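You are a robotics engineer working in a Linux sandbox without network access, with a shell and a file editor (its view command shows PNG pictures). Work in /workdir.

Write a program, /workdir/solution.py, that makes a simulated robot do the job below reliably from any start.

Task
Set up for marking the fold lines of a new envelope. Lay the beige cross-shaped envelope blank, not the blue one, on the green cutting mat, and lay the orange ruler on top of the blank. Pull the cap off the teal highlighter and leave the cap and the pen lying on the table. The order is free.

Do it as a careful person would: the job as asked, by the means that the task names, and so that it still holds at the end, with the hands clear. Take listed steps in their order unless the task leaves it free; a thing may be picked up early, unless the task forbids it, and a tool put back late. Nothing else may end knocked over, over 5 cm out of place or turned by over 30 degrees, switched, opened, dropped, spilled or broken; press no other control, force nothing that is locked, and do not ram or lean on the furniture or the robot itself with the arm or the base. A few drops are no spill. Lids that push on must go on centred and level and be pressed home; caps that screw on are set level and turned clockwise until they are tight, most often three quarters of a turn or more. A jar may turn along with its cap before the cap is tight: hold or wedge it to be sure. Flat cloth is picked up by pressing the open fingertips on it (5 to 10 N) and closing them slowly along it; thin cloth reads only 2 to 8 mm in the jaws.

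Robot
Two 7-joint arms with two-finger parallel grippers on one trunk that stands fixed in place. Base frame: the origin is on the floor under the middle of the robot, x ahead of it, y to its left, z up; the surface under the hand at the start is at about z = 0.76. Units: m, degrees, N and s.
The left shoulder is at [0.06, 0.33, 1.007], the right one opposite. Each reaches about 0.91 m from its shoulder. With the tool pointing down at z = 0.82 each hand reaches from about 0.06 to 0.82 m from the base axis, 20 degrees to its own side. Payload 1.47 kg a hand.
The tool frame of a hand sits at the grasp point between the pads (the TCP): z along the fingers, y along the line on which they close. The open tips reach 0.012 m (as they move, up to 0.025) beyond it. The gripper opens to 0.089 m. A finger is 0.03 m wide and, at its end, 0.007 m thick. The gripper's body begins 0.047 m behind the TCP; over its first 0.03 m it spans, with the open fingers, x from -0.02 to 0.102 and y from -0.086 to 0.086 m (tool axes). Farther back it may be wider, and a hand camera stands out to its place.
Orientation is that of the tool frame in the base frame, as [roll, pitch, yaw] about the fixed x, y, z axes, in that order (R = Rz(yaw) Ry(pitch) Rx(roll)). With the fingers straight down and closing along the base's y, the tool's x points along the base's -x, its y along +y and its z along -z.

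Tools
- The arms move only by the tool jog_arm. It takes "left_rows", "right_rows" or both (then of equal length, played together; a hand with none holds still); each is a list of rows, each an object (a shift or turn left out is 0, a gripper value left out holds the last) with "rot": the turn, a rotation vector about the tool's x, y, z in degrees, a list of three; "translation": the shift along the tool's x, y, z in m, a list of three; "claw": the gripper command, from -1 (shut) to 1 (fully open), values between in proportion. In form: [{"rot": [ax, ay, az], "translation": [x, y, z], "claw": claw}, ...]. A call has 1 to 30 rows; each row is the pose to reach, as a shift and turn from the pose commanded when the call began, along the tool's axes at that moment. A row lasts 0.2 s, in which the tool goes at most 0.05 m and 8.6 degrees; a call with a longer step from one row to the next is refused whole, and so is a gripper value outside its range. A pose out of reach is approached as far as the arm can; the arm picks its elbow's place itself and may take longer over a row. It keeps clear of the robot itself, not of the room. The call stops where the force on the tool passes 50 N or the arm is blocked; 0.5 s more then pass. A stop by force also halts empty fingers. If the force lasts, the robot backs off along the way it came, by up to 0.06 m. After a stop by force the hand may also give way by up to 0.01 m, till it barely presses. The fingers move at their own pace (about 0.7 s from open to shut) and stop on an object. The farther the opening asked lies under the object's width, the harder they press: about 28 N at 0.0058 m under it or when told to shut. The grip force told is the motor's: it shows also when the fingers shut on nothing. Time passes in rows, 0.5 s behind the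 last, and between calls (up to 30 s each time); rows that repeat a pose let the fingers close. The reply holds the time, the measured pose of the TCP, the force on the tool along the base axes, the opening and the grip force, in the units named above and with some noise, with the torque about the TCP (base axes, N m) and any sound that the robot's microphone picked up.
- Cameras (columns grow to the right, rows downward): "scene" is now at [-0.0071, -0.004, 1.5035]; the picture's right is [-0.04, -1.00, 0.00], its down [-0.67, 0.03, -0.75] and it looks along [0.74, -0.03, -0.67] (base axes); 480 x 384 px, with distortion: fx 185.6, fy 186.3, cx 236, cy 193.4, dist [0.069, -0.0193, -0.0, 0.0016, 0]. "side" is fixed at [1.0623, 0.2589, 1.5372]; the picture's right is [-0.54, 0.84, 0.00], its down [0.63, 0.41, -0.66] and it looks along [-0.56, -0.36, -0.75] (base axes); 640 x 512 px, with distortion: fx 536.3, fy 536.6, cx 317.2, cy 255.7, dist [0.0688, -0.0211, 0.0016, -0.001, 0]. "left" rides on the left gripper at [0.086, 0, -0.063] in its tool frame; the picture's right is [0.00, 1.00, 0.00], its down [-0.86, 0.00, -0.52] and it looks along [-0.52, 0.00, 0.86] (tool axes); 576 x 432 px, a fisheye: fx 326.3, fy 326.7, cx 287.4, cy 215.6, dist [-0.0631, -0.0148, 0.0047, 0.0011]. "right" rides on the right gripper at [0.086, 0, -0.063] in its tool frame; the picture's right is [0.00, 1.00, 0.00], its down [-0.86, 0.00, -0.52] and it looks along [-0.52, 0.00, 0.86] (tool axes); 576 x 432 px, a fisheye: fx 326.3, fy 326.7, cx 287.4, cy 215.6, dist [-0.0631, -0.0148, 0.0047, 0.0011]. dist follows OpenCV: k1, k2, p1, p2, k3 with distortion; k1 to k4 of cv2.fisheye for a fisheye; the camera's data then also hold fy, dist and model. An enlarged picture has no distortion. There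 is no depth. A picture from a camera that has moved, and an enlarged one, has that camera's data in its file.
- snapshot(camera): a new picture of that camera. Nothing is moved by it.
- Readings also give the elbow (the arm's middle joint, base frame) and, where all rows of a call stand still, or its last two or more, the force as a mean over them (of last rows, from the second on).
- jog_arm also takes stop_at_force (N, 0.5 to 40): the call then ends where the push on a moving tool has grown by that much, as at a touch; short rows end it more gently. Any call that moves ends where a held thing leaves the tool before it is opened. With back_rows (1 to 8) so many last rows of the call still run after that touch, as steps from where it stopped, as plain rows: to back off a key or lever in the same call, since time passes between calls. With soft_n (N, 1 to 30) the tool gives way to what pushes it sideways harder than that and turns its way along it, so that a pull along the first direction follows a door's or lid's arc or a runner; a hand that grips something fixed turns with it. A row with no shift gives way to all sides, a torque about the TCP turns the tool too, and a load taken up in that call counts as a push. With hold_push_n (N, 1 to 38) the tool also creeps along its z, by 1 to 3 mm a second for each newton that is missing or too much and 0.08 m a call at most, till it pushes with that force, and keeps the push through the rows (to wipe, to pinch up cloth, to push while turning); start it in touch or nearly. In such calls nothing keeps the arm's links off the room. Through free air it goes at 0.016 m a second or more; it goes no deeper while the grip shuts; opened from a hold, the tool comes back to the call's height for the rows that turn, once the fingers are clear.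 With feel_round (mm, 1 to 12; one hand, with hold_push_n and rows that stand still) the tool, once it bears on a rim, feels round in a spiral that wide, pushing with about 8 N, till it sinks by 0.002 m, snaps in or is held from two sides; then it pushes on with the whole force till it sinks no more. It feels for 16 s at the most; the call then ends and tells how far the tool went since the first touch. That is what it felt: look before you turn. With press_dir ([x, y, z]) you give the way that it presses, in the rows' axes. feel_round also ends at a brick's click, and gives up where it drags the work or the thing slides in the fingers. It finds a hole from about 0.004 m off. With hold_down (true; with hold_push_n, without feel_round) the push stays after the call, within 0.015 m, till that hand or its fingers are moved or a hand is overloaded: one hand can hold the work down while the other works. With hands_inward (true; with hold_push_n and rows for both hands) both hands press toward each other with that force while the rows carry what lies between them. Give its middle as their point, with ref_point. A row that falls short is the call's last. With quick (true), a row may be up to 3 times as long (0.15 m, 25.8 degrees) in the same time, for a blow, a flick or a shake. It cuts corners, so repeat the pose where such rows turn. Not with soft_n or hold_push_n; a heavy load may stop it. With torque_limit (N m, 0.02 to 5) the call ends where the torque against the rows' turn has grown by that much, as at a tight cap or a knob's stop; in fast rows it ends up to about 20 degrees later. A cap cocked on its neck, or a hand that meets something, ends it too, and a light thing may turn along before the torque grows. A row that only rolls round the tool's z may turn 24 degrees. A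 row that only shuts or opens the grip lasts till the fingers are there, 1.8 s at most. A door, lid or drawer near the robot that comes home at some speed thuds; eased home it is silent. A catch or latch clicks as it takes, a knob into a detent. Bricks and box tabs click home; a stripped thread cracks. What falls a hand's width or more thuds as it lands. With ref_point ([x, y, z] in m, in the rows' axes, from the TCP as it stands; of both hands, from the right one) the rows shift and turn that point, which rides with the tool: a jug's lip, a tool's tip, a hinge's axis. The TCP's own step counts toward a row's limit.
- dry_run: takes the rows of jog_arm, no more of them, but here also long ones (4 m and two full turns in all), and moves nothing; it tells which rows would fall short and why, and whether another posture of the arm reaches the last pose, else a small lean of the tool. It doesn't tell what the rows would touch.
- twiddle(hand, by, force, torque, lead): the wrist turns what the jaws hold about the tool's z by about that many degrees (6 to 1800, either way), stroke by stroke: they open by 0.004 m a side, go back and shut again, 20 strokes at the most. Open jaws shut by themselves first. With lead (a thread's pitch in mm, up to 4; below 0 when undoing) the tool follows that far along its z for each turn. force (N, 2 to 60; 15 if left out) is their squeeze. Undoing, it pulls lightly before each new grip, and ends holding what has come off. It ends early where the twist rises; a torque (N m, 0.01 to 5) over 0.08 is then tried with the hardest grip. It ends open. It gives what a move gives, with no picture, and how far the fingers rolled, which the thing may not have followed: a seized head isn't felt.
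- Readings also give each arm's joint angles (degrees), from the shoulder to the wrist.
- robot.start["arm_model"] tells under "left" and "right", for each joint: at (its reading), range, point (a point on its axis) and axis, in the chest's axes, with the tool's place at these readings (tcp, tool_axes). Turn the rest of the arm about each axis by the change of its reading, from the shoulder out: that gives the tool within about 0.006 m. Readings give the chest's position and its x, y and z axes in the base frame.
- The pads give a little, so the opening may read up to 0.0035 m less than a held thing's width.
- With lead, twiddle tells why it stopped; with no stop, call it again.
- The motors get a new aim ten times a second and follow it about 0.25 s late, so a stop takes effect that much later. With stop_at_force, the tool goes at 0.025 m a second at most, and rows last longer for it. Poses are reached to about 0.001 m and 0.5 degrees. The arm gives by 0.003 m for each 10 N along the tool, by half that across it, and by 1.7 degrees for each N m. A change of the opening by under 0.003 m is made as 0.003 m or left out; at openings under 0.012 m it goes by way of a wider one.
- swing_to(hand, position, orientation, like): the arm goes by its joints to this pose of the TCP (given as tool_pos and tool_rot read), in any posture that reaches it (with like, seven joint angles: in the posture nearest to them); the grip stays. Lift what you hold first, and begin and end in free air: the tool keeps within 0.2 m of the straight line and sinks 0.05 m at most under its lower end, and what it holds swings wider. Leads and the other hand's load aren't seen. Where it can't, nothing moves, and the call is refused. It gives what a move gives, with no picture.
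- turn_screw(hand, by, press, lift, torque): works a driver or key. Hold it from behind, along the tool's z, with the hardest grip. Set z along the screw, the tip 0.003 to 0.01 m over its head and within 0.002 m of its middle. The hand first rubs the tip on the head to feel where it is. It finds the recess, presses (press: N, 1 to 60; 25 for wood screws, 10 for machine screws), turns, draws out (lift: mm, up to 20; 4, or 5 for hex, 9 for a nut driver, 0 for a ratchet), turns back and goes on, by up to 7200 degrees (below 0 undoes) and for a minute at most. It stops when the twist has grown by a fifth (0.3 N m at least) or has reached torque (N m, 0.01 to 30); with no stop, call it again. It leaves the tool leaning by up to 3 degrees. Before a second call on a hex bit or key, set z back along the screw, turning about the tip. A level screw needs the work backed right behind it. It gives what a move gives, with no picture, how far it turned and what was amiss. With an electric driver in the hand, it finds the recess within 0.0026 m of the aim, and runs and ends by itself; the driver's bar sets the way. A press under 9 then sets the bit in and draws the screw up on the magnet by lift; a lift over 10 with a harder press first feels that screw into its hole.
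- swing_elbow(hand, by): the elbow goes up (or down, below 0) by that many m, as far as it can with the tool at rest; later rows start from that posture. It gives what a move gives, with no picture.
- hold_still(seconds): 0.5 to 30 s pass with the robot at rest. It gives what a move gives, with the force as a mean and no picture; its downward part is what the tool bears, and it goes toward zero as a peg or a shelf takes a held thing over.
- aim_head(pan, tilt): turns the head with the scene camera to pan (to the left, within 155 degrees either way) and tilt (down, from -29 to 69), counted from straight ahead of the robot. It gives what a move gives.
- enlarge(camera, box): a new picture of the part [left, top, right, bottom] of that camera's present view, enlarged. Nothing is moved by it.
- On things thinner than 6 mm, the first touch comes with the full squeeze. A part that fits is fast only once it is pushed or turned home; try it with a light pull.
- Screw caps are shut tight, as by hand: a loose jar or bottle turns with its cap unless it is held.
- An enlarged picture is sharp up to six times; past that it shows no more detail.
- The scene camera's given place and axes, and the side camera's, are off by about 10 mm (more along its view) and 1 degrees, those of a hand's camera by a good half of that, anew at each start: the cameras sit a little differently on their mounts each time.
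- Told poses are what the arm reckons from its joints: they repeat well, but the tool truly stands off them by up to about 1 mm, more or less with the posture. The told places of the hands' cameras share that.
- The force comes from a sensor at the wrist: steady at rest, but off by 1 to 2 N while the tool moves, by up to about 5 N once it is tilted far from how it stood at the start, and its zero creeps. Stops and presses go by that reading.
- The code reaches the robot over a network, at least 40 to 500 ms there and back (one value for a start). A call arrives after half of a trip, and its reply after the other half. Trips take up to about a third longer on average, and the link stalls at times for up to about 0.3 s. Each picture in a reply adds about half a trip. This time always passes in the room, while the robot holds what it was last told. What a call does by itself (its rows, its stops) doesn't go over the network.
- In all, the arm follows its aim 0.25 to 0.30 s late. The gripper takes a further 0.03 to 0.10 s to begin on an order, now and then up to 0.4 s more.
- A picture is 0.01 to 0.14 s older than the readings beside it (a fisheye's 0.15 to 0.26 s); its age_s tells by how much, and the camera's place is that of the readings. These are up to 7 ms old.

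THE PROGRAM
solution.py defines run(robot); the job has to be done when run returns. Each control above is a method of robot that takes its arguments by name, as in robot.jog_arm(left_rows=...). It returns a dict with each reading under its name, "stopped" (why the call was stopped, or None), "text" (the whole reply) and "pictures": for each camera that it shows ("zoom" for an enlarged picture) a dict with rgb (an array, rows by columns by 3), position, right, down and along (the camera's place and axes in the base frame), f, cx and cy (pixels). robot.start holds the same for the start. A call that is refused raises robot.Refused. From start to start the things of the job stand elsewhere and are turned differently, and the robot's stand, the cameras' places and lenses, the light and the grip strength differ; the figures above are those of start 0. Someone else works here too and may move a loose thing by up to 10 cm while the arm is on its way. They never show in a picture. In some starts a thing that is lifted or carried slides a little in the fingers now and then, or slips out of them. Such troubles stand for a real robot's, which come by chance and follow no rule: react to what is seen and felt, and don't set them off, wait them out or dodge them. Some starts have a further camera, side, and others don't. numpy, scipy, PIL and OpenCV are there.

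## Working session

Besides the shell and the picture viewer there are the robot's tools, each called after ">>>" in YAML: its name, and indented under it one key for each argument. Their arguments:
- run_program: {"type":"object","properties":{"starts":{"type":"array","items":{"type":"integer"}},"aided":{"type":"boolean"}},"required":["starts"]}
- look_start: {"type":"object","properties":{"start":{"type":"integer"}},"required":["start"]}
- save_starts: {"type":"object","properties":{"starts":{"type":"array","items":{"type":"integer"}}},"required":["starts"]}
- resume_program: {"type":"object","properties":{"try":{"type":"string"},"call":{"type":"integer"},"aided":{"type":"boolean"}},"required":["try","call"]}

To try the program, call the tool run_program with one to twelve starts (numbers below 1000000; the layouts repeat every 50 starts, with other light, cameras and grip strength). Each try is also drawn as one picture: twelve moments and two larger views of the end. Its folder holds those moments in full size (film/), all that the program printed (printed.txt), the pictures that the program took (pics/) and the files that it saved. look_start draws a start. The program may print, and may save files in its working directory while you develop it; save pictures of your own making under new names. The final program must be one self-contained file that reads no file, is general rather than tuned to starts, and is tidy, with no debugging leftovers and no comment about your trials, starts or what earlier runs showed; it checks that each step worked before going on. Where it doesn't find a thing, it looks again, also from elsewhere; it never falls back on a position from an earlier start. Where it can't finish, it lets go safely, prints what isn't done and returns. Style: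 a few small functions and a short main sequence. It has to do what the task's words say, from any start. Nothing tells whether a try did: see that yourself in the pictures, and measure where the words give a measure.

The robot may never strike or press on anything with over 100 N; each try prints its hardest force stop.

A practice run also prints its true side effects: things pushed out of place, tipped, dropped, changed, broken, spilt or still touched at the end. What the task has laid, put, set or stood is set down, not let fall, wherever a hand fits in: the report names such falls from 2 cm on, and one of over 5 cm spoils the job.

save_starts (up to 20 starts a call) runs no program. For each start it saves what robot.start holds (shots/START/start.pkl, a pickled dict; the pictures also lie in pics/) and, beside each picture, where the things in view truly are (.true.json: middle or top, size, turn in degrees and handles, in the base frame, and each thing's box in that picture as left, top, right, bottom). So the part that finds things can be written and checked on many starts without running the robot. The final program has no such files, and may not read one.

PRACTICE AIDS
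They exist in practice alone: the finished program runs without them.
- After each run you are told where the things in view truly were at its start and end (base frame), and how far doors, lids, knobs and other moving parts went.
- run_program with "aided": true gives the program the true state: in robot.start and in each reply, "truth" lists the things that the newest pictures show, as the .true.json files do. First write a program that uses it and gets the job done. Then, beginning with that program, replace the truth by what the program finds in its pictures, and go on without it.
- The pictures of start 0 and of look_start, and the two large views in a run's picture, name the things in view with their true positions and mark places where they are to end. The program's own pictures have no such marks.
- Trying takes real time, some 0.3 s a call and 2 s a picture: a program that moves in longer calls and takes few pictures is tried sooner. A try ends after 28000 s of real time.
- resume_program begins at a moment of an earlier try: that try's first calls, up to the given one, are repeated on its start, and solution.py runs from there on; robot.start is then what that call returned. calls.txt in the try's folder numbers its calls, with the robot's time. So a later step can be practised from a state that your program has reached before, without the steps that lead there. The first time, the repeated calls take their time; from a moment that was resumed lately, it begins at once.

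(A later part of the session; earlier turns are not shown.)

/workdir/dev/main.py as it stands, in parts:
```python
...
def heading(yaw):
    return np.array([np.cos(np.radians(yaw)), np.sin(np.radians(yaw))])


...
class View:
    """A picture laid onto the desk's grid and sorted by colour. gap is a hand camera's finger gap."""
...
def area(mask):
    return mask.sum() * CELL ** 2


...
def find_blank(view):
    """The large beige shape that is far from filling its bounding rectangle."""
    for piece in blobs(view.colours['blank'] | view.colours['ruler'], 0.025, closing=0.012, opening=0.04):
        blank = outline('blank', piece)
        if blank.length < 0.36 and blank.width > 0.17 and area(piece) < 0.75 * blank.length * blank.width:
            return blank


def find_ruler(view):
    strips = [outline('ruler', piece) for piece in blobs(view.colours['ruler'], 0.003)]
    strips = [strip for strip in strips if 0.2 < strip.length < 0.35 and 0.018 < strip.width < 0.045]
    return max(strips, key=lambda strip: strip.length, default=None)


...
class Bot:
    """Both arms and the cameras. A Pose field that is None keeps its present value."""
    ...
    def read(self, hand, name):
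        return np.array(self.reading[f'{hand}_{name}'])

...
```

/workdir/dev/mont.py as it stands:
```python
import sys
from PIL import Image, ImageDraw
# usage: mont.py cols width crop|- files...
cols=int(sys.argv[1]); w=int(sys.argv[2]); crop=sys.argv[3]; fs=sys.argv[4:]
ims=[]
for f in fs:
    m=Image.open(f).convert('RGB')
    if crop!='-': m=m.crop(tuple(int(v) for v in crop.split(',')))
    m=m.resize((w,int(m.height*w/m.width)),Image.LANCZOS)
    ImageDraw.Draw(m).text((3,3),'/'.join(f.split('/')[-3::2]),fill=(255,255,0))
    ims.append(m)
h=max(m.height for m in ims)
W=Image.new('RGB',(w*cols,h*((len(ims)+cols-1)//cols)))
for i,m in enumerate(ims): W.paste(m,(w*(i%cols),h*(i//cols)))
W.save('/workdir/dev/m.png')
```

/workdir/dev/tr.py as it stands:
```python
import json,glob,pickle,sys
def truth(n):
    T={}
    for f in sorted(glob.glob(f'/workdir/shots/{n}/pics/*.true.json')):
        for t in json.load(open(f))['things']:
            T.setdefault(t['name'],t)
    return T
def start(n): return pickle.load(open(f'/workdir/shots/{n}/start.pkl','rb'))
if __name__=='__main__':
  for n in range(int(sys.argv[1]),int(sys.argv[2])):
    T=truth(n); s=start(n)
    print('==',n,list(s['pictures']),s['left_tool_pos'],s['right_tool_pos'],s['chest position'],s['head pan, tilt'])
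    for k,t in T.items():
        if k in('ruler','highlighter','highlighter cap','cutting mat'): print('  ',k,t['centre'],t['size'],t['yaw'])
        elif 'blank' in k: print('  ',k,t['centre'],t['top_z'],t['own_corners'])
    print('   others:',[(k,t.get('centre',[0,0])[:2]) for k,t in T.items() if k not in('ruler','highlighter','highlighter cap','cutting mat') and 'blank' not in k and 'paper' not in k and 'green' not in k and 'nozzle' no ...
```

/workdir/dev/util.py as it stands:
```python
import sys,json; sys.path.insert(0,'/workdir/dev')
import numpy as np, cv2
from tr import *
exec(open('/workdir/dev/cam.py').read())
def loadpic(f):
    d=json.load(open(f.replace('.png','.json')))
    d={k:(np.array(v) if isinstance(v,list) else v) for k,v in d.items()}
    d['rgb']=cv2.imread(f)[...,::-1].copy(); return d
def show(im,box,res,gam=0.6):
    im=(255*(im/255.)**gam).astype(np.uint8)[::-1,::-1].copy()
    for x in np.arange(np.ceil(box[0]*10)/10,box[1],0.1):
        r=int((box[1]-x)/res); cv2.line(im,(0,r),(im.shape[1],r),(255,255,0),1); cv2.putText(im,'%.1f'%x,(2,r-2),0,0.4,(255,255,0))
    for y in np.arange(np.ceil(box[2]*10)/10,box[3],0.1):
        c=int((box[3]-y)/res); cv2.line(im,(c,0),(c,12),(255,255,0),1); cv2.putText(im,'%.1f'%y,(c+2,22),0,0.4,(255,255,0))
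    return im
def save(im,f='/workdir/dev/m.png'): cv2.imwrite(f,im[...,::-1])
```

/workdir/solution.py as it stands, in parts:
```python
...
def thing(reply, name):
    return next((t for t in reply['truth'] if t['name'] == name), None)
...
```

View /workdir/dev/m.png

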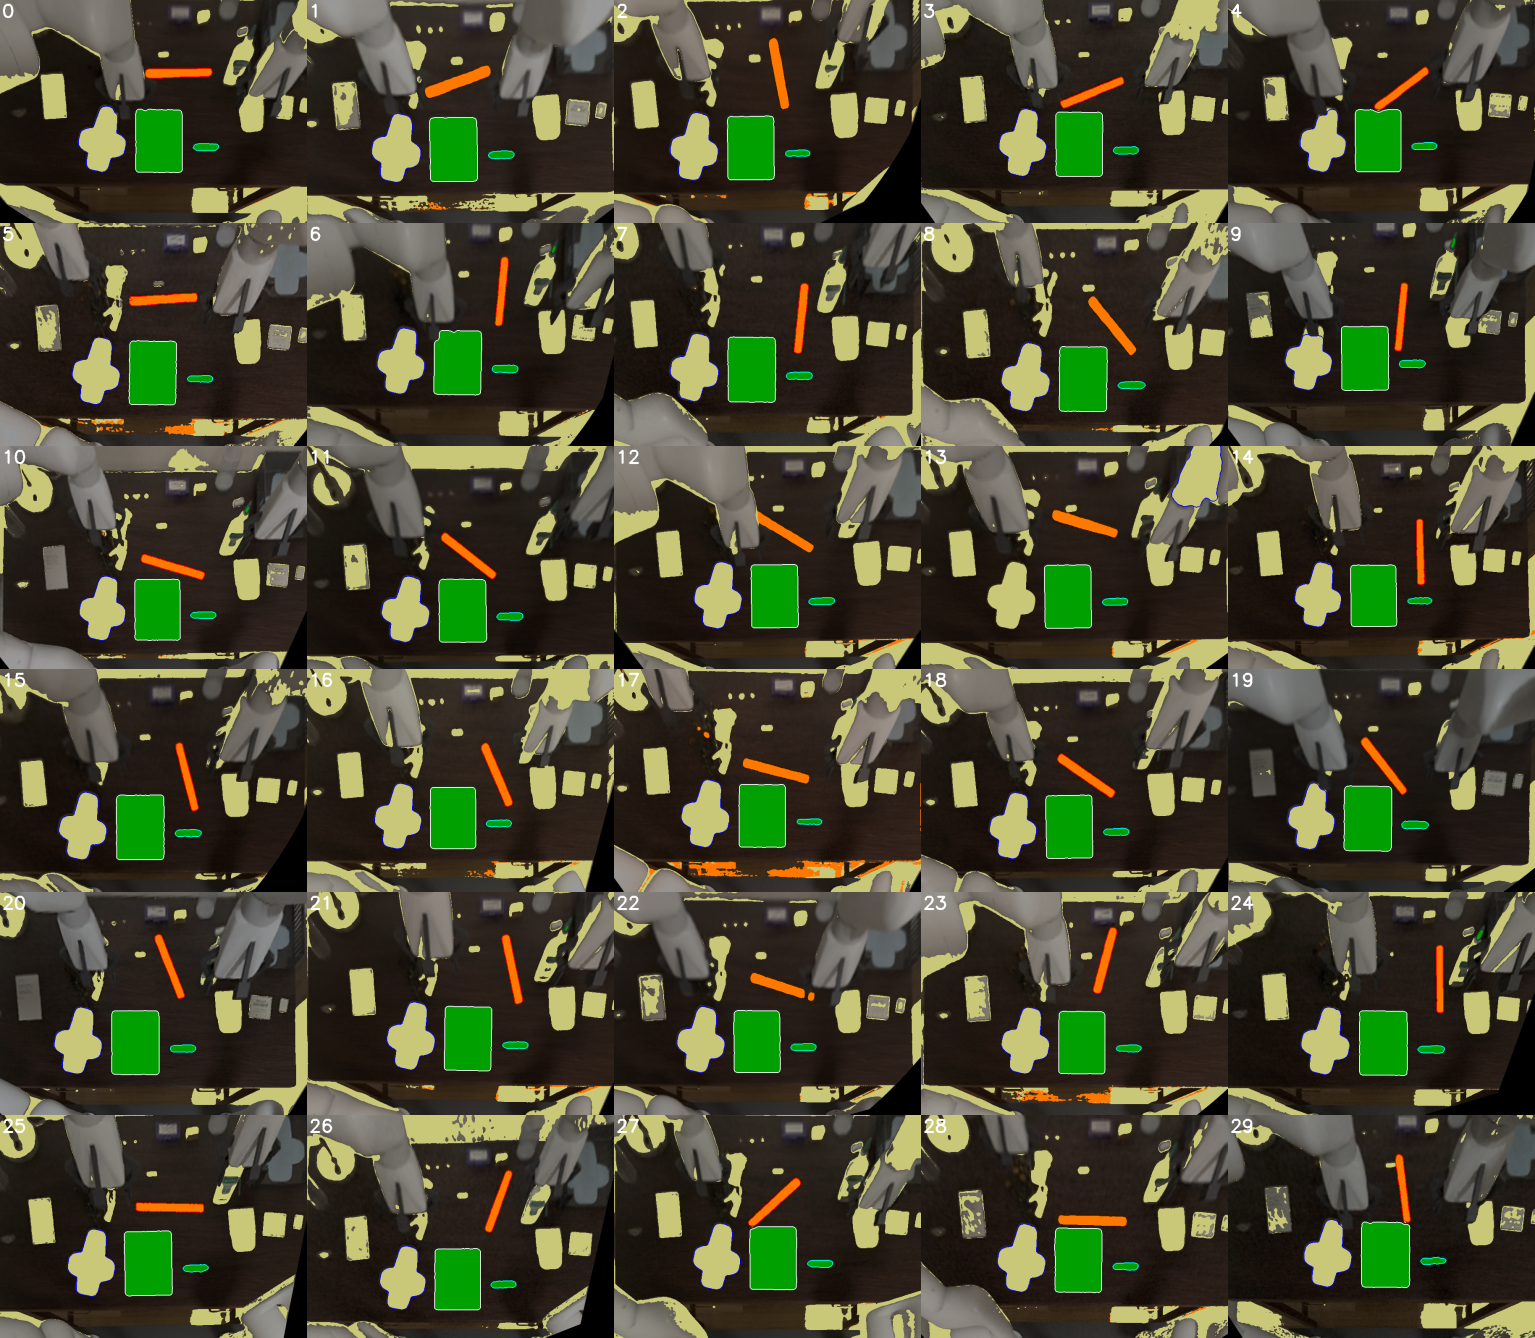

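```bash
cd /workdir; python - <<'EOF'
s=open('dev/main.py').read()
s=s.replace("""        if blank.length < 0.36 and blank.width > 0.17 and area(piece) < 0.75 * blank.length * blank.width:
            return blank""","""        filling = area(piece) / (blank.length * blank.width)
        if 0.24 < blank.length < 0.35 and 0.18 < blank.width < 0.27 and 0.45 < filling < 0.72:
            return blank""")
s=s.replace("0.018 < strip.width < 0.045]","0.018 < strip.width < 0.055\n              and area(strip.mask) > 0.7 * strip.length * strip.width]")
open('dev/main.py','w').write(s)
EOF
cat > dev/dbg.py <<'EOF'


_run, _locate, _survey, _land, _pinch = run, Bot.locate, survey, Bot.land, pinch_ruler
class Spy:
    def __init__(s, r): s.r = r; s.truth = []; s.start = r.start; s.Refused = r.Refused
    def __getattr__(s, k):
        f = getattr(s.r, k)
        def g(**kw):
            a = f(**kw)
            if a.get('truth') and k in ('snapshot', 'enlarge'): s.truth = a['truth']
            return a
        return g
def _true(bot, kind):
    T = {t['name']: t for t in bot.robot.truth}
    try:
        if kind == 'mat': return np.array(T['green mat']['top'][:2])
        if kind == 'ruler': return np.array(T['ruler']['centre'][:2])
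        if kind == 'blank': return np.array(T['envelope blank']['centre'][:2])
        p = T['highlighter']; return np.array(p['centre'][:2]) - .0085 * heading(p['yaw'])
    except KeyError: return None
mm = lambda v: np.round(np.array(v) * 1000).astype(int).tolist()
def locate(self, hands, thing):
    out = []
    for h in hands:
        s = _locate(self, [h], thing); t = _true(self, thing.kind); out.append(s)
        print(' ', thing.kind, h[0], mm(s), '' if t is None else 'err %s' % mm(thing.centre + s - t), end='')
    return np.mean(out, 0)
Bot.locate = locate
def survey(bot):
    s = _survey(bot)
    print('\nt%d' % bot.reading['time_s'], *[(t.kind[0], *mm(t.centre), round(t.yaw), *mm([t.length, t.width])) if t else None for t in list(s[:3]) + (s.pen or [None])])
    return s
def land(self, thing, goals):
    print('  land', {h[0]: (mm(g.place - thing.centre), round(g.yaw), g.lean) for h, g in goals.items()}, end='')
    return _land(self, thing, goals)
Bot.land = land
def pinch_ruler(bot, hand):
    t = bot.reading['time_s']; _pinch(bot, hand); print(' pinch %.0fs' % (bot.reading['time_s'] - t), bot.read(hand, 'finger_force'), end='')
def run(robot): _run(Spy(robot))
EOF
cat dev/main.py dev/dbg.py > solution.py; python - <<'EOF'
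import sys; sys.path.insert(0,'/workdir/dev')
from vis import *
for n in range(40):
    v=View(start(n)['pictures']['scene']); b=find_blank(v); r=find_ruler(v)
    print(n, b and np.round([b.yaw,b.length,b.width,area(b.mask)/b.length/b.width],2).tolist(), r and round(r.width,3),end=' ; ')
EOF
```

```text
0 [-11.03, 0.31, 0.23, 0.61] 0.043 ; 1 [-9.28, 0.32, 0.23, 0.63] None ; 2 [-9.7, 0.32, 0.23, 0.63] 0.046 ; 3 [-9.91, 0.32, 0.23, 0.62] 0.039 ; 4 [-13.61, 0.3, 0.22, 0.61] 0.038 ; 5 [-11.26, 0.32, 0.23, 0.62] 0.045 ; 6 [-11.74, 0.31, 0.23, 0.63] 0.037 ; 7 [-9.5, 0.32, 0.23, 0.62] 0.04 ; 8 [-10.58, 0.32, 0.23, 0.63] 0.046 ; 9 [-11.83, 0.26, 0.22, 0.66] 0.033 ; 10 [-11.11, 0.31, 0.22, 0.62] 0.041 ; 11 [-11.09, 0.31, 0.23, 0.62] 0.041 ; 12 [-10.56, 0.32, 0.23, 0.62] 0.045 ; 13 [-25.97, 0.34, 0.21, 0.71] 0.054 ; 14 [-10.16, 0.31, 0.22, 0.62] 0.034 ; 15 [-11.61, 0.32, 0.23, 0.62] 0.037 ; 16 [-10.2, 0.31, 0.22, 0.63] 0.041 ; 17 [-10.52, 0.32, 0.23, 0.62] 0.046 ; 18 [-10.16, 0.31, 0.22, 0.62] 0.042 ; 19 [-9.6, 0.32, 0.22, 0.6] 0.041 ; 20 [-11.15, 0.32, 0.23, 0.62] 0.038 ; 21 [-11.36, 0.32, 0.23, 0.62] 0.04 ; 22 [-10.22, 0.31, 0.23, 0.63] 0.047 ; 23 [-11.34, 0.32, 0.23, 0.63] 0.042 ; 24 [-11.24, 0.32, 0.23, 0.62] 0.031 ; 25 [-9.52, 0.32, 0.23, 0.62] 0.041 ; 26 [-12.43, 0.3, 0.22, 0.63] 0.038 ; 27 [-11.23, 0.31, 0.22, 0.62] 0.042 ; 28 [-10.1, 0.32, 0.23, 0.62] 0.046 ; 29 [-10.77, 0.32, 0.23, 0.61] 0.037 ; 30 [-10.16, 0.31, 0.22, 0.62] 0.038 ; 31 [-11.43, 0.31, 0.22, 0.62] 0.037 ; 32 [-11.47, 0.31, 0.22, 0.62] 0.04 ; 33 [-10.53, 0.32, 0.23, 0.62] 0.035 ; 34 [-10.99, 0.32, 0.23, 0.62] 0.043 ; 35 [-10.13, 0.31, 0.22, 0.62] 0.04 ; 36 [-11.7, 0.3, 0.22, 0.62] 0.042 ; 37 [-11.93, 0.31, 0.22, 0.62] 0.039 ; 38 [-11.43, 0.32, 0.23, 0.62] 0.042 ; 39 [-10.24, 0.31, 0.22, 0.62] 0.041 ; 
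```

>>> run_program:
  starts: [0,8,24]
  aided: true

```text
start 0: the program ran to its end; ended at 542 s after 295 calls; force stops 0; side effects: none; picture: runs/015_start0/film.png
truly, at the start (base frame, m): envelope blank middle [0.504, 0.267, 0.761], its own corners [[0.375, 0.338, 0.76], [0.357, 0.254, 0.76], [0.642, 0.2, 0.765], [0.657, 0.272, 0.765]], 100% lying open; green mat top [0.5, 0.0, 0.762], turned 0.0 degrees; ruler middle [0.829, -0.095, 0.761], turned 92.0 degrees; highlighter middle [0.47, -0.23, 0.768], turned -89.0 degrees; cutting mat middle [0.5, 0.0, 0.761], turned 0.0 degrees; highlighter cap middle [0.469, -0.183, 0.769], turned 91.0 degrees; glue nozzle middle [0.783, -0.34, 0.935], turned to 0.0 degrees (shut 0.0, open 180.0); long thin paper wedge middle [0.747, 0.169, 0.76], its own corners [[0.703, 0.192, 0.76], [0.699, 0.179, 0.76], [0.794, 0.151, 0.76], [0.793, 0.155, 0.76]], 100% lying open; right table drawer middle [0.487, -0.37, 0.664], slid to 0.0 (shut 0.0, open 0.31); long wide paper wedge middle [0.76, 0.176, 0.76], its own corners [[0.716, 0.208, 0.761], [0.703, 0.194, 0.76], [0.81, 0.151, 0.761], [0.716, 0.208, 0.761]], 100% lying open; finished envelope middle [0.667, -0.441, 0.761], its own corners [[0.555, -0.406, 0.76], [0.561, -0.492, 0.76], [0.644, -0.48, 0.761], [0.639, -0.406, 0.761]], 52% lying open; paper scrap middle [0.781, 0.172, 0.76], its own corners [[0.775, 0.176, 0.76], [0.775, 0.176, 0.76], [0.783, 0.167, 0.76], [0.783, 0.178, 0.76]], 100% lying open; paper scrap middle [0.779, 0.192, 0.76], its own corners [[0.772, 0.196, 0.76], [0.764, 0.187, 0.76], [0.79, 0.193, 0.76], [0.79, 0.193, 0.76]], 100% lying open; paper strip middle [0.781, 0.184, 0.76], its own corners [[0.753, 0.184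, 0.76], [0.753, 0.184, 0.76], [0.804, 0.184, 0.76], [0.788, 0.191, 0.76]], 100% lying open; glue bottle middle [0.783, -0.34, 0.842], turned -90.0 degrees; paper strip middle [0.786, 0.216, 0.76], its own corners [[0.766, 0.233, 0.76], [0.793, 0.192, 0.76], [0.808, 0.201, 0.76], [0.777, 0.239, 0.76]], 100% lying open
truly, at the end (base frame, m): envelope blank middle [0.464, 0.132, 0.762], its own corners [[0.322, 0.177, 0.76], [0.321, 0.091, 0.762], [0.612, 0.093, 0.763], [0.613, 0.167, 0.76]], 100% lying open; green mat top [0.5, 0.0, 0.762], turned 0.0 degrees; ruler middle [0.829, -0.095, 0.761], turned 92.0 degrees; highlighter middle [0.47, -0.23, 0.768], turned -89.0 degrees; right table drawer middle [0.487, -0.37, 0.664], slid to 0.0 (shut 0.0, open 0.31); left table drawer middle [0.487, 0.37, 0.664], slid to 0.0 (shut 0.0, open 0.31); finished envelope middle [0.667, -0.441, 0.761], its own corners [[0.555, -0.406, 0.76], [0.561, -0.492, 0.76], [0.644, -0.48, 0.761], [0.639, -0.406, 0.761]], 52% lying open; highlighter cap middle [0.469, -0.183, 0.769], turned 91.0 degrees; invitation card middle [0.67, -0.59, 0.76], its own corners [[0.623, -0.536, 0.76], [0.613, -0.633, 0.76], [0.716, -0.644, 0.76], [0.727, -0.547, 0.76]], 100% lying open; letter middle [0.71, 0.5, 0.76], its own corners [[0.601, 0.543, 0.76], [0.61, 0.438, 0.76], [0.819, 0.457, 0.76], [0.81, 0.561, 0.76]], 100% lying open
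truly, parts that move: glue nozzle turns from 0 (shut) to 180 (open) degrees: 0 at the start, 0 to 0 on the way, 0 at the end; right table drawer slides from 0 (shut) to 310 (open) mm: 0 at the start, 0 to 0 on the way, 0 at the end; left table drawer slides from 0 (shut) to 310 (open) mm: 0 at the start, 0 to 0 on the way, 0 at the end; ink pad lid turns from 0 (shut) to 125 (open) degrees: -0 at the start, -0 to -0 on the way, -0 at the end
en is not under the hand

t373 ('m', 490, -1, 0, 296, 218) ('b', 456, 133, -2, 308, 223) ('r', 812, -95, -89, 311, 37) ('p', 459, -224, -88, 120, 33)
  land {'l': ([-1, 42], 272, 20), 'r': ([1, -42], -268, 20)}  pen l [10, 8] err [-1, 5]  pen r [10, 12] err [-1, 9]Setback while pulling the cap off the highlighter: the pen is not under the hand

t396 ('m', 490, -1, 0, 296, 218) ('b', 456, 133, -1, 308, 223) ('r', 812, -95, -89, 311, 37) ('p', 459, -224, -88, 120, 33)
  land {'l': ([-2, 56], 272, 20), 'r': ([2, -56], -268, 20)}  pen l [8, 12] err [-3, 9]  pen r [10, 12] err [-1, 9]Setback while pulling the cap off the highlighter: the pen is not under the hand

t421 ('m', 490, -1, 0, 296, 218) ('b', 456, 133, -1, 309, 223) ('r', 812, -95, -89, 311, 36) ('p', 459, -224, -88, 120, 33)
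  land {'l': ([-1, 49], 272, 20), 'r': ([1, -49], -268, 20)}  pen l [8, 12] err [-3, 9]  pen r [10, 12] err [-1, 9]Setback while pulling the cap off the highlighter: the pen is not under the hand

t445 ('m', 490, -1, 0, 296, 218) ('b', 456, 133, -1, 308, 223) ('r', 812, -95, -89, 311, 37) ('p', 459, -224, -88, 120, 33)
  land {'l': ([-1, 42], 272, 20), 'r': ([1, -42], -268, 20)}  pen l [8, 12] err [-2, 9]  pen r [10, 12] err [0, 9]Setback while pulling the cap off the highlighter: the pen is not under the hand

t469 ('m', 489, -1, 0, 298, 218) ('b', 456, 133, -1, 308, 223) ('r', 812, -95, -89, 311, 37) ('p', 459, -224, -88, 120, 33)
  land {'l': ([-2, 56], 272, 20), 'r': ([2, -56], -268, 20)}  pen l [8, 12] err [-2, 9]  pen r [10, 12] err [0, 9]Setback while pulling the cap off the highlighter: the pen is not under the hand

t493 ('m', 489, -1, 0, 298, 218) ('b', 456, 133, -1, 309, 223) ('r', 812, -95, -89, 311, 37) ('p', 460, -224, -89, 120, 33)
  land {'l': ([-1, 49], 271, 20), 'r': ([1, -49], -269, 20)}  pen l [8, 12] err [-2, 9]  pen r [10, 12] err [0, 9]Setback while pulling the cap off the highlighter: the pen is not under the hand

t517 ('m', 489, -1, 0, 298, 218) ('b', 456, 133, -1, 308, 223) ('r', 812, -95, -89, 311, 36) ('p', 460, -224, -89, 120, 32)
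  land {'l': ([-1, 42], 271, 20), 'r': ([1, -42], -269, 20)}  pen l [8, 10] err [-2, 8]  pen r [10, 12] err [0, 10]Setback while pulling the cap off the highlighter: the pen is not under the hand

t540 ('m', 489, -1, 0, 298, 218) ('b', 456, 133, -1, 308, 223) ('r', 812, -95, -89, 310, 37) ('p', 459, -224, -89, 120, 33)
Not done: laying the blank on the mat; laying the ruler on the blank; pulling the cap off the highlighter

start 8: the program ran to its end; ended at 571 s after 298 calls; force stops 0; side effects: none; picture: runs/015_start8/film.png
truly, at the start (base frame, m): envelope blank middle [0.404, 0.267, 0.761], its own corners [[0.275, 0.338, 0.76], [0.257, 0.254, 0.76], [0.542, 0.2, 0.765], [0.557, 0.272, 0.765]], 100% lying open; green mat top [0.4, 0.001, 0.762], turned 0.0 degrees; ruler middle [0.645, -0.133, 0.761], turned 39.0 degrees; highlighter middle [0.37, -0.23, 0.768], turned -89.0 degrees; long thin paper wedge middle [0.647, 0.169, 0.76], its own corners [[0.603, 0.192, 0.76], [0.599, 0.179, 0.76], [0.694, 0.151, 0.76], [0.693, 0.155, 0.76]], 100% lying open; long wide paper wedge middle [0.66, 0.176, 0.76], its own corners [[0.616, 0.208, 0.761], [0.603, 0.194, 0.76], [0.71, 0.151, 0.761], [0.616, 0.208, 0.761]], 100% lying open; paper scrap middle [0.679, 0.192, 0.76], its own corners [[0.672, 0.196, 0.76], [0.664, 0.187, 0.76], [0.69, 0.193, 0.76], [0.69, 0.193, 0.76]], 100% lying open; paper strip middle [0.681, 0.184, 0.76], its own corners [[0.653, 0.184, 0.76], [0.653, 0.184, 0.76], [0.704, 0.184, 0.76], [0.688, 0.191, 0.76]], 100% lying open; paper strip middle [0.686, 0.216, 0.76], its own corners [[0.666, 0.233, 0.76], [0.693, 0.192, 0.76], [0.708, 0.201, 0.76], [0.677, 0.239, 0.76]], 100% lying open; highlighter cap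 middle [0.369, -0.183, 0.769], turned 91.0 degrees; paper scrap middle [0.708, 0.172, 0.76], its own corners [[0.697, 0.174, 0.76], [0.703, 0.166, 0.76], [0.703, 0.166, 0.76], [0.716, 0.174, 0.76]], 100% lying open; short paper wedge middle [0.722, 0.185, 0.76], its own corners [[0.704, 0.198, 0.76], [0.692, 0.187, 0.761], [0.746, 0.177, 0.761], [0.704, 0.198, 0.76]], 100% lying open; paper strip middle [0.729, 0.155, 0.76], its own corners [[0.712, 0.16, 0.76], [0.71, 0.151, 0.76], [0.746, 0.152, 0.76], [0.746, 0.157, 0.76]], 100% lying open; glue nozzle middle [0.683, -0.34, 0.935], turned to 0.0 degrees (shut 0.0, open 180.0); chrysanthemum spray middle [0.666, 0.276, 0.782], turned -90.0 degrees; chrysanthemum spray middle [0.687, 0.247, 0.78], turned -90.0 degrees
truly, at the end (base frame, m): envelope blank middle [0.358, 0.133, 0.762], its own corners [[0.217, 0.178, 0.76], [0.216, 0.092, 0.762], [0.506, 0.094, 0.763], [0.507, 0.168, 0.76]], 100% lying open; green mat top [0.4, 0.001, 0.762], turned 0.0 degrees; ruler middle [0.645, -0.133, 0.761], turned 39.0 degrees; highlighter middle [0.37, -0.23, 0.768], turned -89.0 degrees; finished envelope middle [0.567, -0.441, 0.761], its own corners [[0.455, -0.406, 0.76], [0.461, -0.492, 0.76], [0.544, -0.48, 0.761], [0.539, -0.406, 0.761]], 52% lying open; invitation card middle [0.57, -0.59, 0.76], its own corners [[0.523, -0.536, 0.76], [0.513, -0.633, 0.76], [0.616, -0.644, 0.76], [0.627, -0.547, 0.76]], 100% lying open; letter middle [0.61, 0.5, 0.76], its own corners [[0.501, 0.543, 0.76], [0.51, 0.438, 0.76], [0.719, 0.457, 0.76], [0.71, 0.561, 0.76]], 100% lying open; glue nozzle middle [0.683, -0.34, 0.935], turned to 0.0 degrees (shut 0.0, open 180.0); left table drawer middle [0.387, 0.37, 0.664], slid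 to 0.0 (shut 0.0, open 0.31); right table drawer middle [0.387, -0.37, 0.664], slid to 0.0 (shut 0.0, open 0.31); highlighter cap middle [0.369, -0.183, 0.769], turned 91.0 degrees; blank paper label middle [0.58, -0.7, 0.76], its own corners [[0.547, -0.712, 0.76], [0.606, -0.723, 0.76], [0.612, -0.688, 0.76], [0.553, -0.678, 0.76]], 100% lying open; glue bottle middle [0.683, -0.34, 0.842], turned -90.0 degrees
truly, parts that move: glue nozzle turns from 0 (shut) to 180 (open) degrees: 0 at the start, 0 to 0 on the way, 0 at the end; right table drawer slides from 0 (shut) to 310 (open) mm: 0 at the start, 0 to 0 on the way, 0 at the end; left table drawer slides from 0 (shut) to 310 (open) mm: 0 at the start, 0 to 0 on the way, 0 at the end
nd

t392 ('m', 411, -16, 0, 306, 224) ('b', 372, 121, -1, 321, 228) ('r', 664, -151, 39, 328, 41) ('p', 383, -243, 89, 126, 31)
  land {'l': ([1, 45], 269, 20), 'r': ([-1, -45], -271, 20)}  pen l [-12, 30] err [1, 9]  pen r [-10, 14] err [3, -7]Setback while pulling the cap off the highlighter: the pen is not under the hand

t418 ('m', 411, -16, 0, 306, 224) ('b', 372, 121, -1, 320, 228) ('r', 664, -151, 39, 327, 41) ('p', 383, -242, 88, 124, 32)
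  land {'l': ([2, 58], 268, 20), 'r': ([-2, -58], -272, 20)}  pen l [-12, 32] err [1, 11]  pen r [-12, 12] err [1, -9]Setback while pulling the cap off the highlighter: the pen is not under the hand

t443 ('m', 411, -16, 0, 306, 224) ('b', 372, 121, -1, 320, 228) ('r', 664, -151, 39, 327, 41) ('p', 383, -242, 89, 124, 31)
  land {'l': ([1, 51], 269, 20), 'r': ([-1, -51], -271, 20)}  pen l [-14, 30] err [0, 9]  pen r [-12, 12] err [2, -9]Setback while pulling the cap off the highlighter: the pen is not under the hand

t467 ('m', 411, -16, 0, 306, 224) ('b', 372, 121, -1, 320, 228) ('r', 664, -151, 39, 328, 41) ('p', 383, -242, 89, 124, 31)
  land {'l': ([1, 44], 269, 20), 'r': ([-1, -44], -271, 20)}  pen l [-12, 30] err [1, 9]  pen r [-12, 12] err [1, -9]Setback while pulling the cap off the highlighter: the pen is not under the hand

t492 ('m', 411, -16, 0, 306, 224) ('b', 372, 121, -1, 320, 228) ('r', 664, -151, 39, 327, 41) ('p', 383, -242, 89, 124, 31)
  land {'l': ([1, 58], 269, 20), 'r': ([-1, -58], -271, 20)}  pen l [-12, 32] err [1, 11]  pen r [-10, 10] err [3, -11]Setback while pulling the cap off the highlighter: the pen is not under the hand

t518 ('m', 411, -16, 0, 306, 224) ('b', 372, 121, -1, 320, 228) ('r', 664, -151, 39, 327, 41) ('p', 383, -241, 90, 122, 30)
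  land {'l': ([0, 50], 270, 20), 'r': ([0, -50], -270, 20)}  pen l [-14, 28] err [-1, 9]  pen r [-10, 10] err [3, -9]Setback while pulling the cap off the highlighter: the pen is not under the hand

t544 ('m', 411, -16, 0, 306, 224) ('b', 372, 121, -1, 321, 228) ('r', 664, -151, 39, 327, 41) ('p', 383, -241, -90, 122, 30)
  land {'l': ([0, 43], 270, 20), 'r': ([0, -43], -270, 20)}  pen l [-14, 30] err [-1, 11]  pen r [-10, 12] err [3, -7]Setback while pulling the cap off the highlighter: the pen is not under the hand

t568 ('m', 411, -16, 0, 306, 224) ('b', 372, 122, -1, 320, 226) ('r', 664, -151, 39, 328, 41) ('p', 383, -241, 90, 122, 30)
Not done: laying the blank on the mat; laying the ruler on the blank; pulling the cap off the highlighter

start 24: the program ran to its end; ended at 478 s after 273 calls; force stops 0; side effects: none; picture: runs/015_start24/film.png
truly, at the start (base frame, m): envelope blank middle [0.454, 0.267, 0.761], its own corners [[0.325, 0.338, 0.76], [0.307, 0.254, 0.76], [0.592, 0.2, 0.765], [0.607, 0.272, 0.765]], 100% lying open; green mat top [0.45, 0.001, 0.762], turned 0.0 degrees; ruler middle [0.755, -0.266, 0.761], turned -180.0 degrees; highlighter middle [0.42, -0.23, 0.768], turned -89.0 degrees; cutting mat middle [0.45, 0.0, 0.761], turned 0.0 degrees; highlighter cap middle [0.419, -0.183, 0.769], turned 91.0 degrees; glue nozzle middle [0.733, -0.34, 0.935], turned to 0.0 degrees (shut 0.0, open 180.0); long thin paper wedge middle [0.697, 0.169, 0.76], its own corners [[0.653, 0.192, 0.76], [0.649, 0.179, 0.76], [0.744, 0.151, 0.76], [0.743, 0.155, 0.76]], 100% lying open; long wide paper wedge middle [0.71, 0.176, 0.76], its own corners [[0.666, 0.208, 0.761], [0.653, 0.194, 0.76], [0.76, 0.151, 0.761],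 [0.666, 0.208, 0.761]], 100% lying open; finished envelope middle [0.617, -0.441, 0.761], its own corners [[0.505, -0.406, 0.76], [0.511, -0.492, 0.76], [0.594, -0.48, 0.761], [0.589, -0.406, 0.761]], 52% lying open; glue bottle middle [0.733, -0.34, 0.842], turned -90.0 degrees; paper scrap middle [0.731, 0.172, 0.76], its own corners [[0.725, 0.176, 0.76], [0.725, 0.176, 0.76], [0.733, 0.167, 0.76], [0.733, 0.178, 0.76]], 100% lying open; paper scrap middle [0.729, 0.192, 0.76], its own corners [[0.722, 0.196, 0.76], [0.714, 0.187, 0.76], [0.74, 0.193, 0.76], [0.74, 0.193, 0.76]], 100% lying open; paper strip middle [0.731, 0.184, 0.76], its own corners [[0.703, 0.184, 0.76], [0.703, 0.184, 0.76], [0.754, 0.184, 0.76], [0.738, 0.191, 0.76]], 100% lying open; right table drawer middle [0.437, -0.37, 0.664], slid to 0.0 (shut 0.0, open 0.31); paper strip middle [0.736, 0.216, 0.76], its own corners [[0.716, 0.233, 0.76], [0.743, 0.192, 0.76], [0.758, 0.201, 0.76], [0.727, 0.239, 0.76]], 100% lying open
truly, at the end (base frame, m): envelope blank middle [0.411, 0.126, 0.762], its own corners [[0.27, 0.172, 0.76], [0.268, 0.086, 0.763], [0.559, 0.085, 0.765], [0.561, 0.158, 0.76]], 100% lying open; green mat top [0.45, 0.001, 0.762], turned 0.0 degrees; ruler middle [0.414, 0.14, 0.762], turned 179.0 degrees; highlighter middle [0.42, -0.23, 0.768], turned -89.0 degrees; finished envelope middle [0.617, -0.441, 0.761], its own corners [[0.505, -0.406, 0.76], [0.511, -0.492, 0.76], [0.594, -0.48, 0.761], [0.589, -0.406, 0.761]], 52% lying open; right table drawer middle [0.437, -0.37, 0.664], slid to 0.0 (shut 0.0, open 0.31); left table drawer middle [0.437, 0.37, 0.664], slid to 0.0 (shut 0.0, open 0.31); invitation card middle [0.62, -0.59, 0.76], its own corners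 [[0.573, -0.536, 0.76], [0.563, -0.633, 0.76], [0.666, -0.644, 0.76], [0.677, -0.547, 0.76]], 100% lying open; letter middle [0.66, 0.5, 0.76], its own corners [[0.551, 0.543, 0.76], [0.56, 0.438, 0.76], [0.769, 0.457, 0.76], [0.76, 0.561, 0.76]], 100% lying open; highlighter cap middle [0.419, -0.183, 0.769], turned 91.0 degrees; glue nozzle middle [0.733, -0.34, 0.935], turned to 0.0 degrees (shut 0.0, open 180.0); blank paper label middle [0.63, -0.7, 0.76], its own corners [[0.597, -0.712, 0.76], [0.656, -0.723, 0.76], [0.662, -0.688, 0.76], [0.603, -0.678, 0.76]], 100% lying open; glue bottle middle [0.733, -0.34, 0.842], turned -90.0 degrees
truly, parts that move: glue nozzle turns from 0 (shut) to 180 (open) degrees: 0 at the start, 0 to 0 on the way, 0 at the end; right table drawer slides from 0 (shut) to 310 (open) mm: 0 at the start, 0 to 0 on the way, 0 at the end; left table drawer slides from 0 (shut) to 310 (open) mm: 0 at the start, 0 to 0 on the way, 0 at the end; ink pad lid turns from 0 (shut) to 125 (open) degrees: -0 at the start, -0 to -0 on the way, -0 at the end
 1]Setback while pulling the cap off the highlighter: the pen is not under the hand

t312 ('m', 450, 23, 0, 308, 226) ('b', 415, 152, -1, 322, 230) ('r', 415, 167, -1, 322, 28) ('p', 418, -205, 89, 122, 32)
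  land {'l': ([0, 43], 269, 20), 'r': ([0, -43], -271, 20)}  pen l [0, 0] err [-2, 16]  pen r [8, -16] err [6, 0]Setback while pulling the cap off the highlighter: the pen is not under the hand

t334 ('m', 450, 23, 0, 308, 226) ('b', 415, 152, -2, 322, 230) ('r', 415, 167, -1, 322, 29) ('p', 418, -205, 89, 122, 32)
  land {'l': ([1, 57], 269, 20), 'r': ([-1, -57], -271, 20)}  pen l [2, 0] err [0, 17]  pen r [8, -16] err [6, 1]Setback while pulling the cap off the highlighter: the pen is not under the hand

t357 ('m', 450, 23, 0, 308, 226) ('b', 415, 152, -2, 322, 230) ('r', 415, 167, -1, 322, 29) ('p', 418, -205, 89, 122, 32)
  land {'l': ([1, 50], 269, 20), 'r': ([-1, -50], -271, 20)}  pen l [2, 0] err [0, 17]  pen r [8, -16] err [6, 1]Setback while pulling the cap off the highlighter: the pen is not under the hand

t380 ('m', 450, 23, 0, 308, 226) ('b', 414, 152, -2, 321, 230) ('r', 414, 167, -1, 320, 29) ('p', 417, -205, 89, 122, 31)
  land {'l': ([1, 43], 269, 20), 'r': ([-1, -43], -271, 20)}  pen l [2, 2] err [0, 19]  pen r [6, -16] err [4, 1]Setback while pulling the cap off the highlighter: the pen is not under the hand

t404 ('m', 450, 23, 0, 308, 226) ('b', 415, 152, -2, 322, 230) ('r', 415, 167, -1, 322, 28) ('p', 418, -205, 89, 122, 32)
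  land {'l': ([1, 57], 269, 20), 'r': ([-1, -57], -271, 20)}  pen l [2, 0] err [0, 17]  pen r [8, -16] err [6, 1]Setback while pulling the cap off the highlighter: the pen is not under the hand

t428 ('m', 450, 23, 0, 308, 226) ('b', 415, 152, -2, 322, 230) ('r', 415, 167, -1, 322, 29) ('p', 418, -205, 89, 122, 32)
  land {'l': ([0, 50], 269, 20), 'r': ([0, -50], -271, 20)}  pen l [2, 0] err [0, 17]  pen r [8, -18] err [6, -1]Setback while pulling the cap off the highlighter: the pen is not under the hand

t452 ('m', 450, 23, 0, 308, 226) ('b', 415, 152, -2, 322, 230) ('r', 415, 167, -1, 322, 29) ('p', 418, -205, 90, 122, 32)
  land {'l': ([0, 43], 270, 20), 'r': ([0, -43], -270, 20)}  pen l [2, 0] err [0, 16]  pen r [6, -16] err [4, 0]Setback while pulling the cap off the highlighter: the pen is not under the hand

t476 ('m', 450, 23, 0, 308, 226) ('b', 414, 152, -2, 321, 229) ('r', 414, 167, -1, 320, 28) ('p', 418, -205, 90, 122, 32)
Not done: laying the blank on the mat; pulling the cap off the highlighter
```

```bash
cd /workdir; for s in 0 8 24; do echo == $s; grep -v '^$' runs/015_start$s/printed.txt | grep -v '^t' | grep -v 'pen l' | awk '!seen[substr($0,length($0)-60)]++' | cut -c1-330; done; grep -n -E 'snapshot|enlarge' runs/015_start24/calls.txt | head -60 | cut -c1-60 | tr '\n' ';'; ls runs/015_start24/pics/*.png | xargs -n1 basename | tr '\n' ' '
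```

```text
== 0
  mat l [14, 0] err [3, 0]  land {'l': ([-16, 23], 78, 0)}  blank l [10, -4] err [6, -5]  blank l [10, -4] err [6, -5]
  land {'l': ([-20, -71], 89, 0)}  blank l [10, -4] err [4, -3]  blank l [-6, -42] err [-12, -41]Setback while laying the blank on the mat: the blank has moved
  land {'r': ([30, 1], -179, -45)}  ruler r [18, 10] err [1, 10]Setback while laying the ruler on the blank: the ruler is not under the hand
Not done: laying the blank on the mat; laying the ruler on the blank; pulling the cap off the highlighter
== 8
  mat l [-12, 8] err [-1, -8]  land {'l': ([-17, 24], 79, 0)}  blank l [-12, 4] err [5, -8]  blank l [-10, 8] err [7, -4]
  land {'l': ([-21, -68], 88, 0)}  blank l [-10, -6] err [3, -18]  blank l [-38, -40] err [-25, -52]Setback while laying the blank on the mat: the blank has moved
  land {'r': ([0, 0], -141, -40)}  ruler r [-20, 20] err [-1, 2]Setback while laying the ruler on the blank: the ruler is not under the hand
Not done: laying the blank on the mat; laying the ruler on the blank; pulling the cap off the highlighter
== 24
  mat l [2, -32] err [2, -10]  land {'l': ([-16, 23], 79, 0)}  blank l [-2, -40] err [5, -10]  blank l [0, -38] err [7, -8]
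  land {'l': ([-19, -70], 90, 0)}  blank l [6, -38] err [9, -11]  blank l [-10, -74] err [-7, -47]Setback while laying the blank on the mat: the blank has moved
  land {'r': ([-120, -1], -180, -40)}  ruler r [4, -10] err [5, 8]  ruler r [0, -12] err [1, 6] pinch 22s 5.7
  land {'r': ([0, 0], -181, -40)}  ruler r [0, -12] err [2, 7]  ruler r [-4, -12] err [-2, 7] pinch 25s 6.5Setback while laying the ruler on the blank: the blank is not under the hand
Not done: laying the blank on the mat; pulling the cap off the highlighter
5:5 10.3 s enlarge;7:7 14.8 s snapshot;10:10 18.7 s snapshot;13:13 23.4 s snapshot;20:20 33.7 s enlarge;26:26 44.9 s enlarge;29:29 52.0 s snapshot;32:32 56.0 s snapshot;37:37 64.7 s enlarge;40:40 70.2 s snapshot;43:43 74.4 s snapshot;48:48 83.1 s enlarge;51:51 88.7 s snapshot;54:54 92.7 s snapshot;59:59 102.0 s enlarge;62:62 108.4 s snapshot;65:65 112.4 s snapshot;70:70 121.8 s enlarge;73:73 128.2 s snapshot;76:76 132.2 s snapshot;81:81 142.4 s enlarge;84:84 149.5 s snapshot;87:87 153.6 s snapshot;92:92 162.1 s enlarge;95:95 169.3 s snapshot;98:98 173.5 s snapshot;103:103 182.8 s enlarge;106:106 189.2 s snapshot;109:109 193.2 s snapshot;133:133 228.9 s enlarge;136:136 235.8 s snapshot;139:139 239.8 s snapshot;162:162 274.1 s snapshot;169:169 289.8 s enlarge;172:172 296.8 s snapshot;173:173 297.2 s snapshot;177:177 303.5 s snapshot;182:182 313.6 s enlarge;185:185 320.0 s snapshot;186:186 320.4 s snapshot;190:190 326.7 s snapshot;195:195 336.2 s enlarge;198:198 343.5 s snapshot;199:199 343.9 s snapshot;203:203 349.9 s snapshot;208:208 359.3 s enlarge;211:211 366.3 s snapshot;212:212 366.7 s snapshot;216:216 372.8 s snapshot;221:221 382.2 s enlarge;224:224 389.3 s snapshot;225:225 389.7 s snapshot;229:229 396.6 s snapshot;234:234 406.0 s enlarge;237:237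 413.7 s snapshot;238:238 414.2 s snapshot;242:242 420.2 s snapshot;247:247 430.4 s enlarge;250:250 437.5 s snapshot;251:251 438.0 s snapshot;000_left.png 000_right.png 000_scene.png 000_side.png 006_zoom.png 009_left.png 013_left.png 017_left.png 025_zoom.png 033_zoom.png 037_left.png 041_left.png 047_zoom.png 051_left.png 055_left.png 061_zoom.png 065_left.png 069_left.png 075_zoom.png 079_left.png 082_left.png 089_zoom.png 093_left.png 096_left.png 102_zoom.png 106_left.png 109_left.png 115_zoom.png 119_left.png 122_left.png 128_zoom.png 132_right.png 135_right.png 162_zoom.png 165_right.png 169_right.png 194_right.png 202_zoom.png 205_left.png 206_right.png 211_left.png 216_zoom.png 220_left.png 221_right.png 225_left.png 231_zoom.png 234_left.png 235_right.png 239_left.png 245_zoom.png 248_left.png 249_right.png 254_left.png 259_zoom.png 262_left.png 263_right.png 268_left.png 273_zoom.png 276_left.png 277_right.png 282_left.png 287_zoom.png 290_left.png 291_right.png 296_left.png 301_zoom.png 305_left.png 306_right.png 310_left.png 315_zoom.png 
```

```bash
cd /workdir; P=runs/015_start24/pics; python dev/mont.py 4 390 - $P/033_zoom.png $P/037_left.png $P/041_left.png $P/017_left.png $P/194_right.png $P/205_left.png $P/211_left.png $P/169_right.png $(ls runs/015_start8/pics/*right.png | sed -n 2,3p) $(ls runs/015_start0/pics/*right.png | sed -n 2,3p)
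```

```text
(no output)
```

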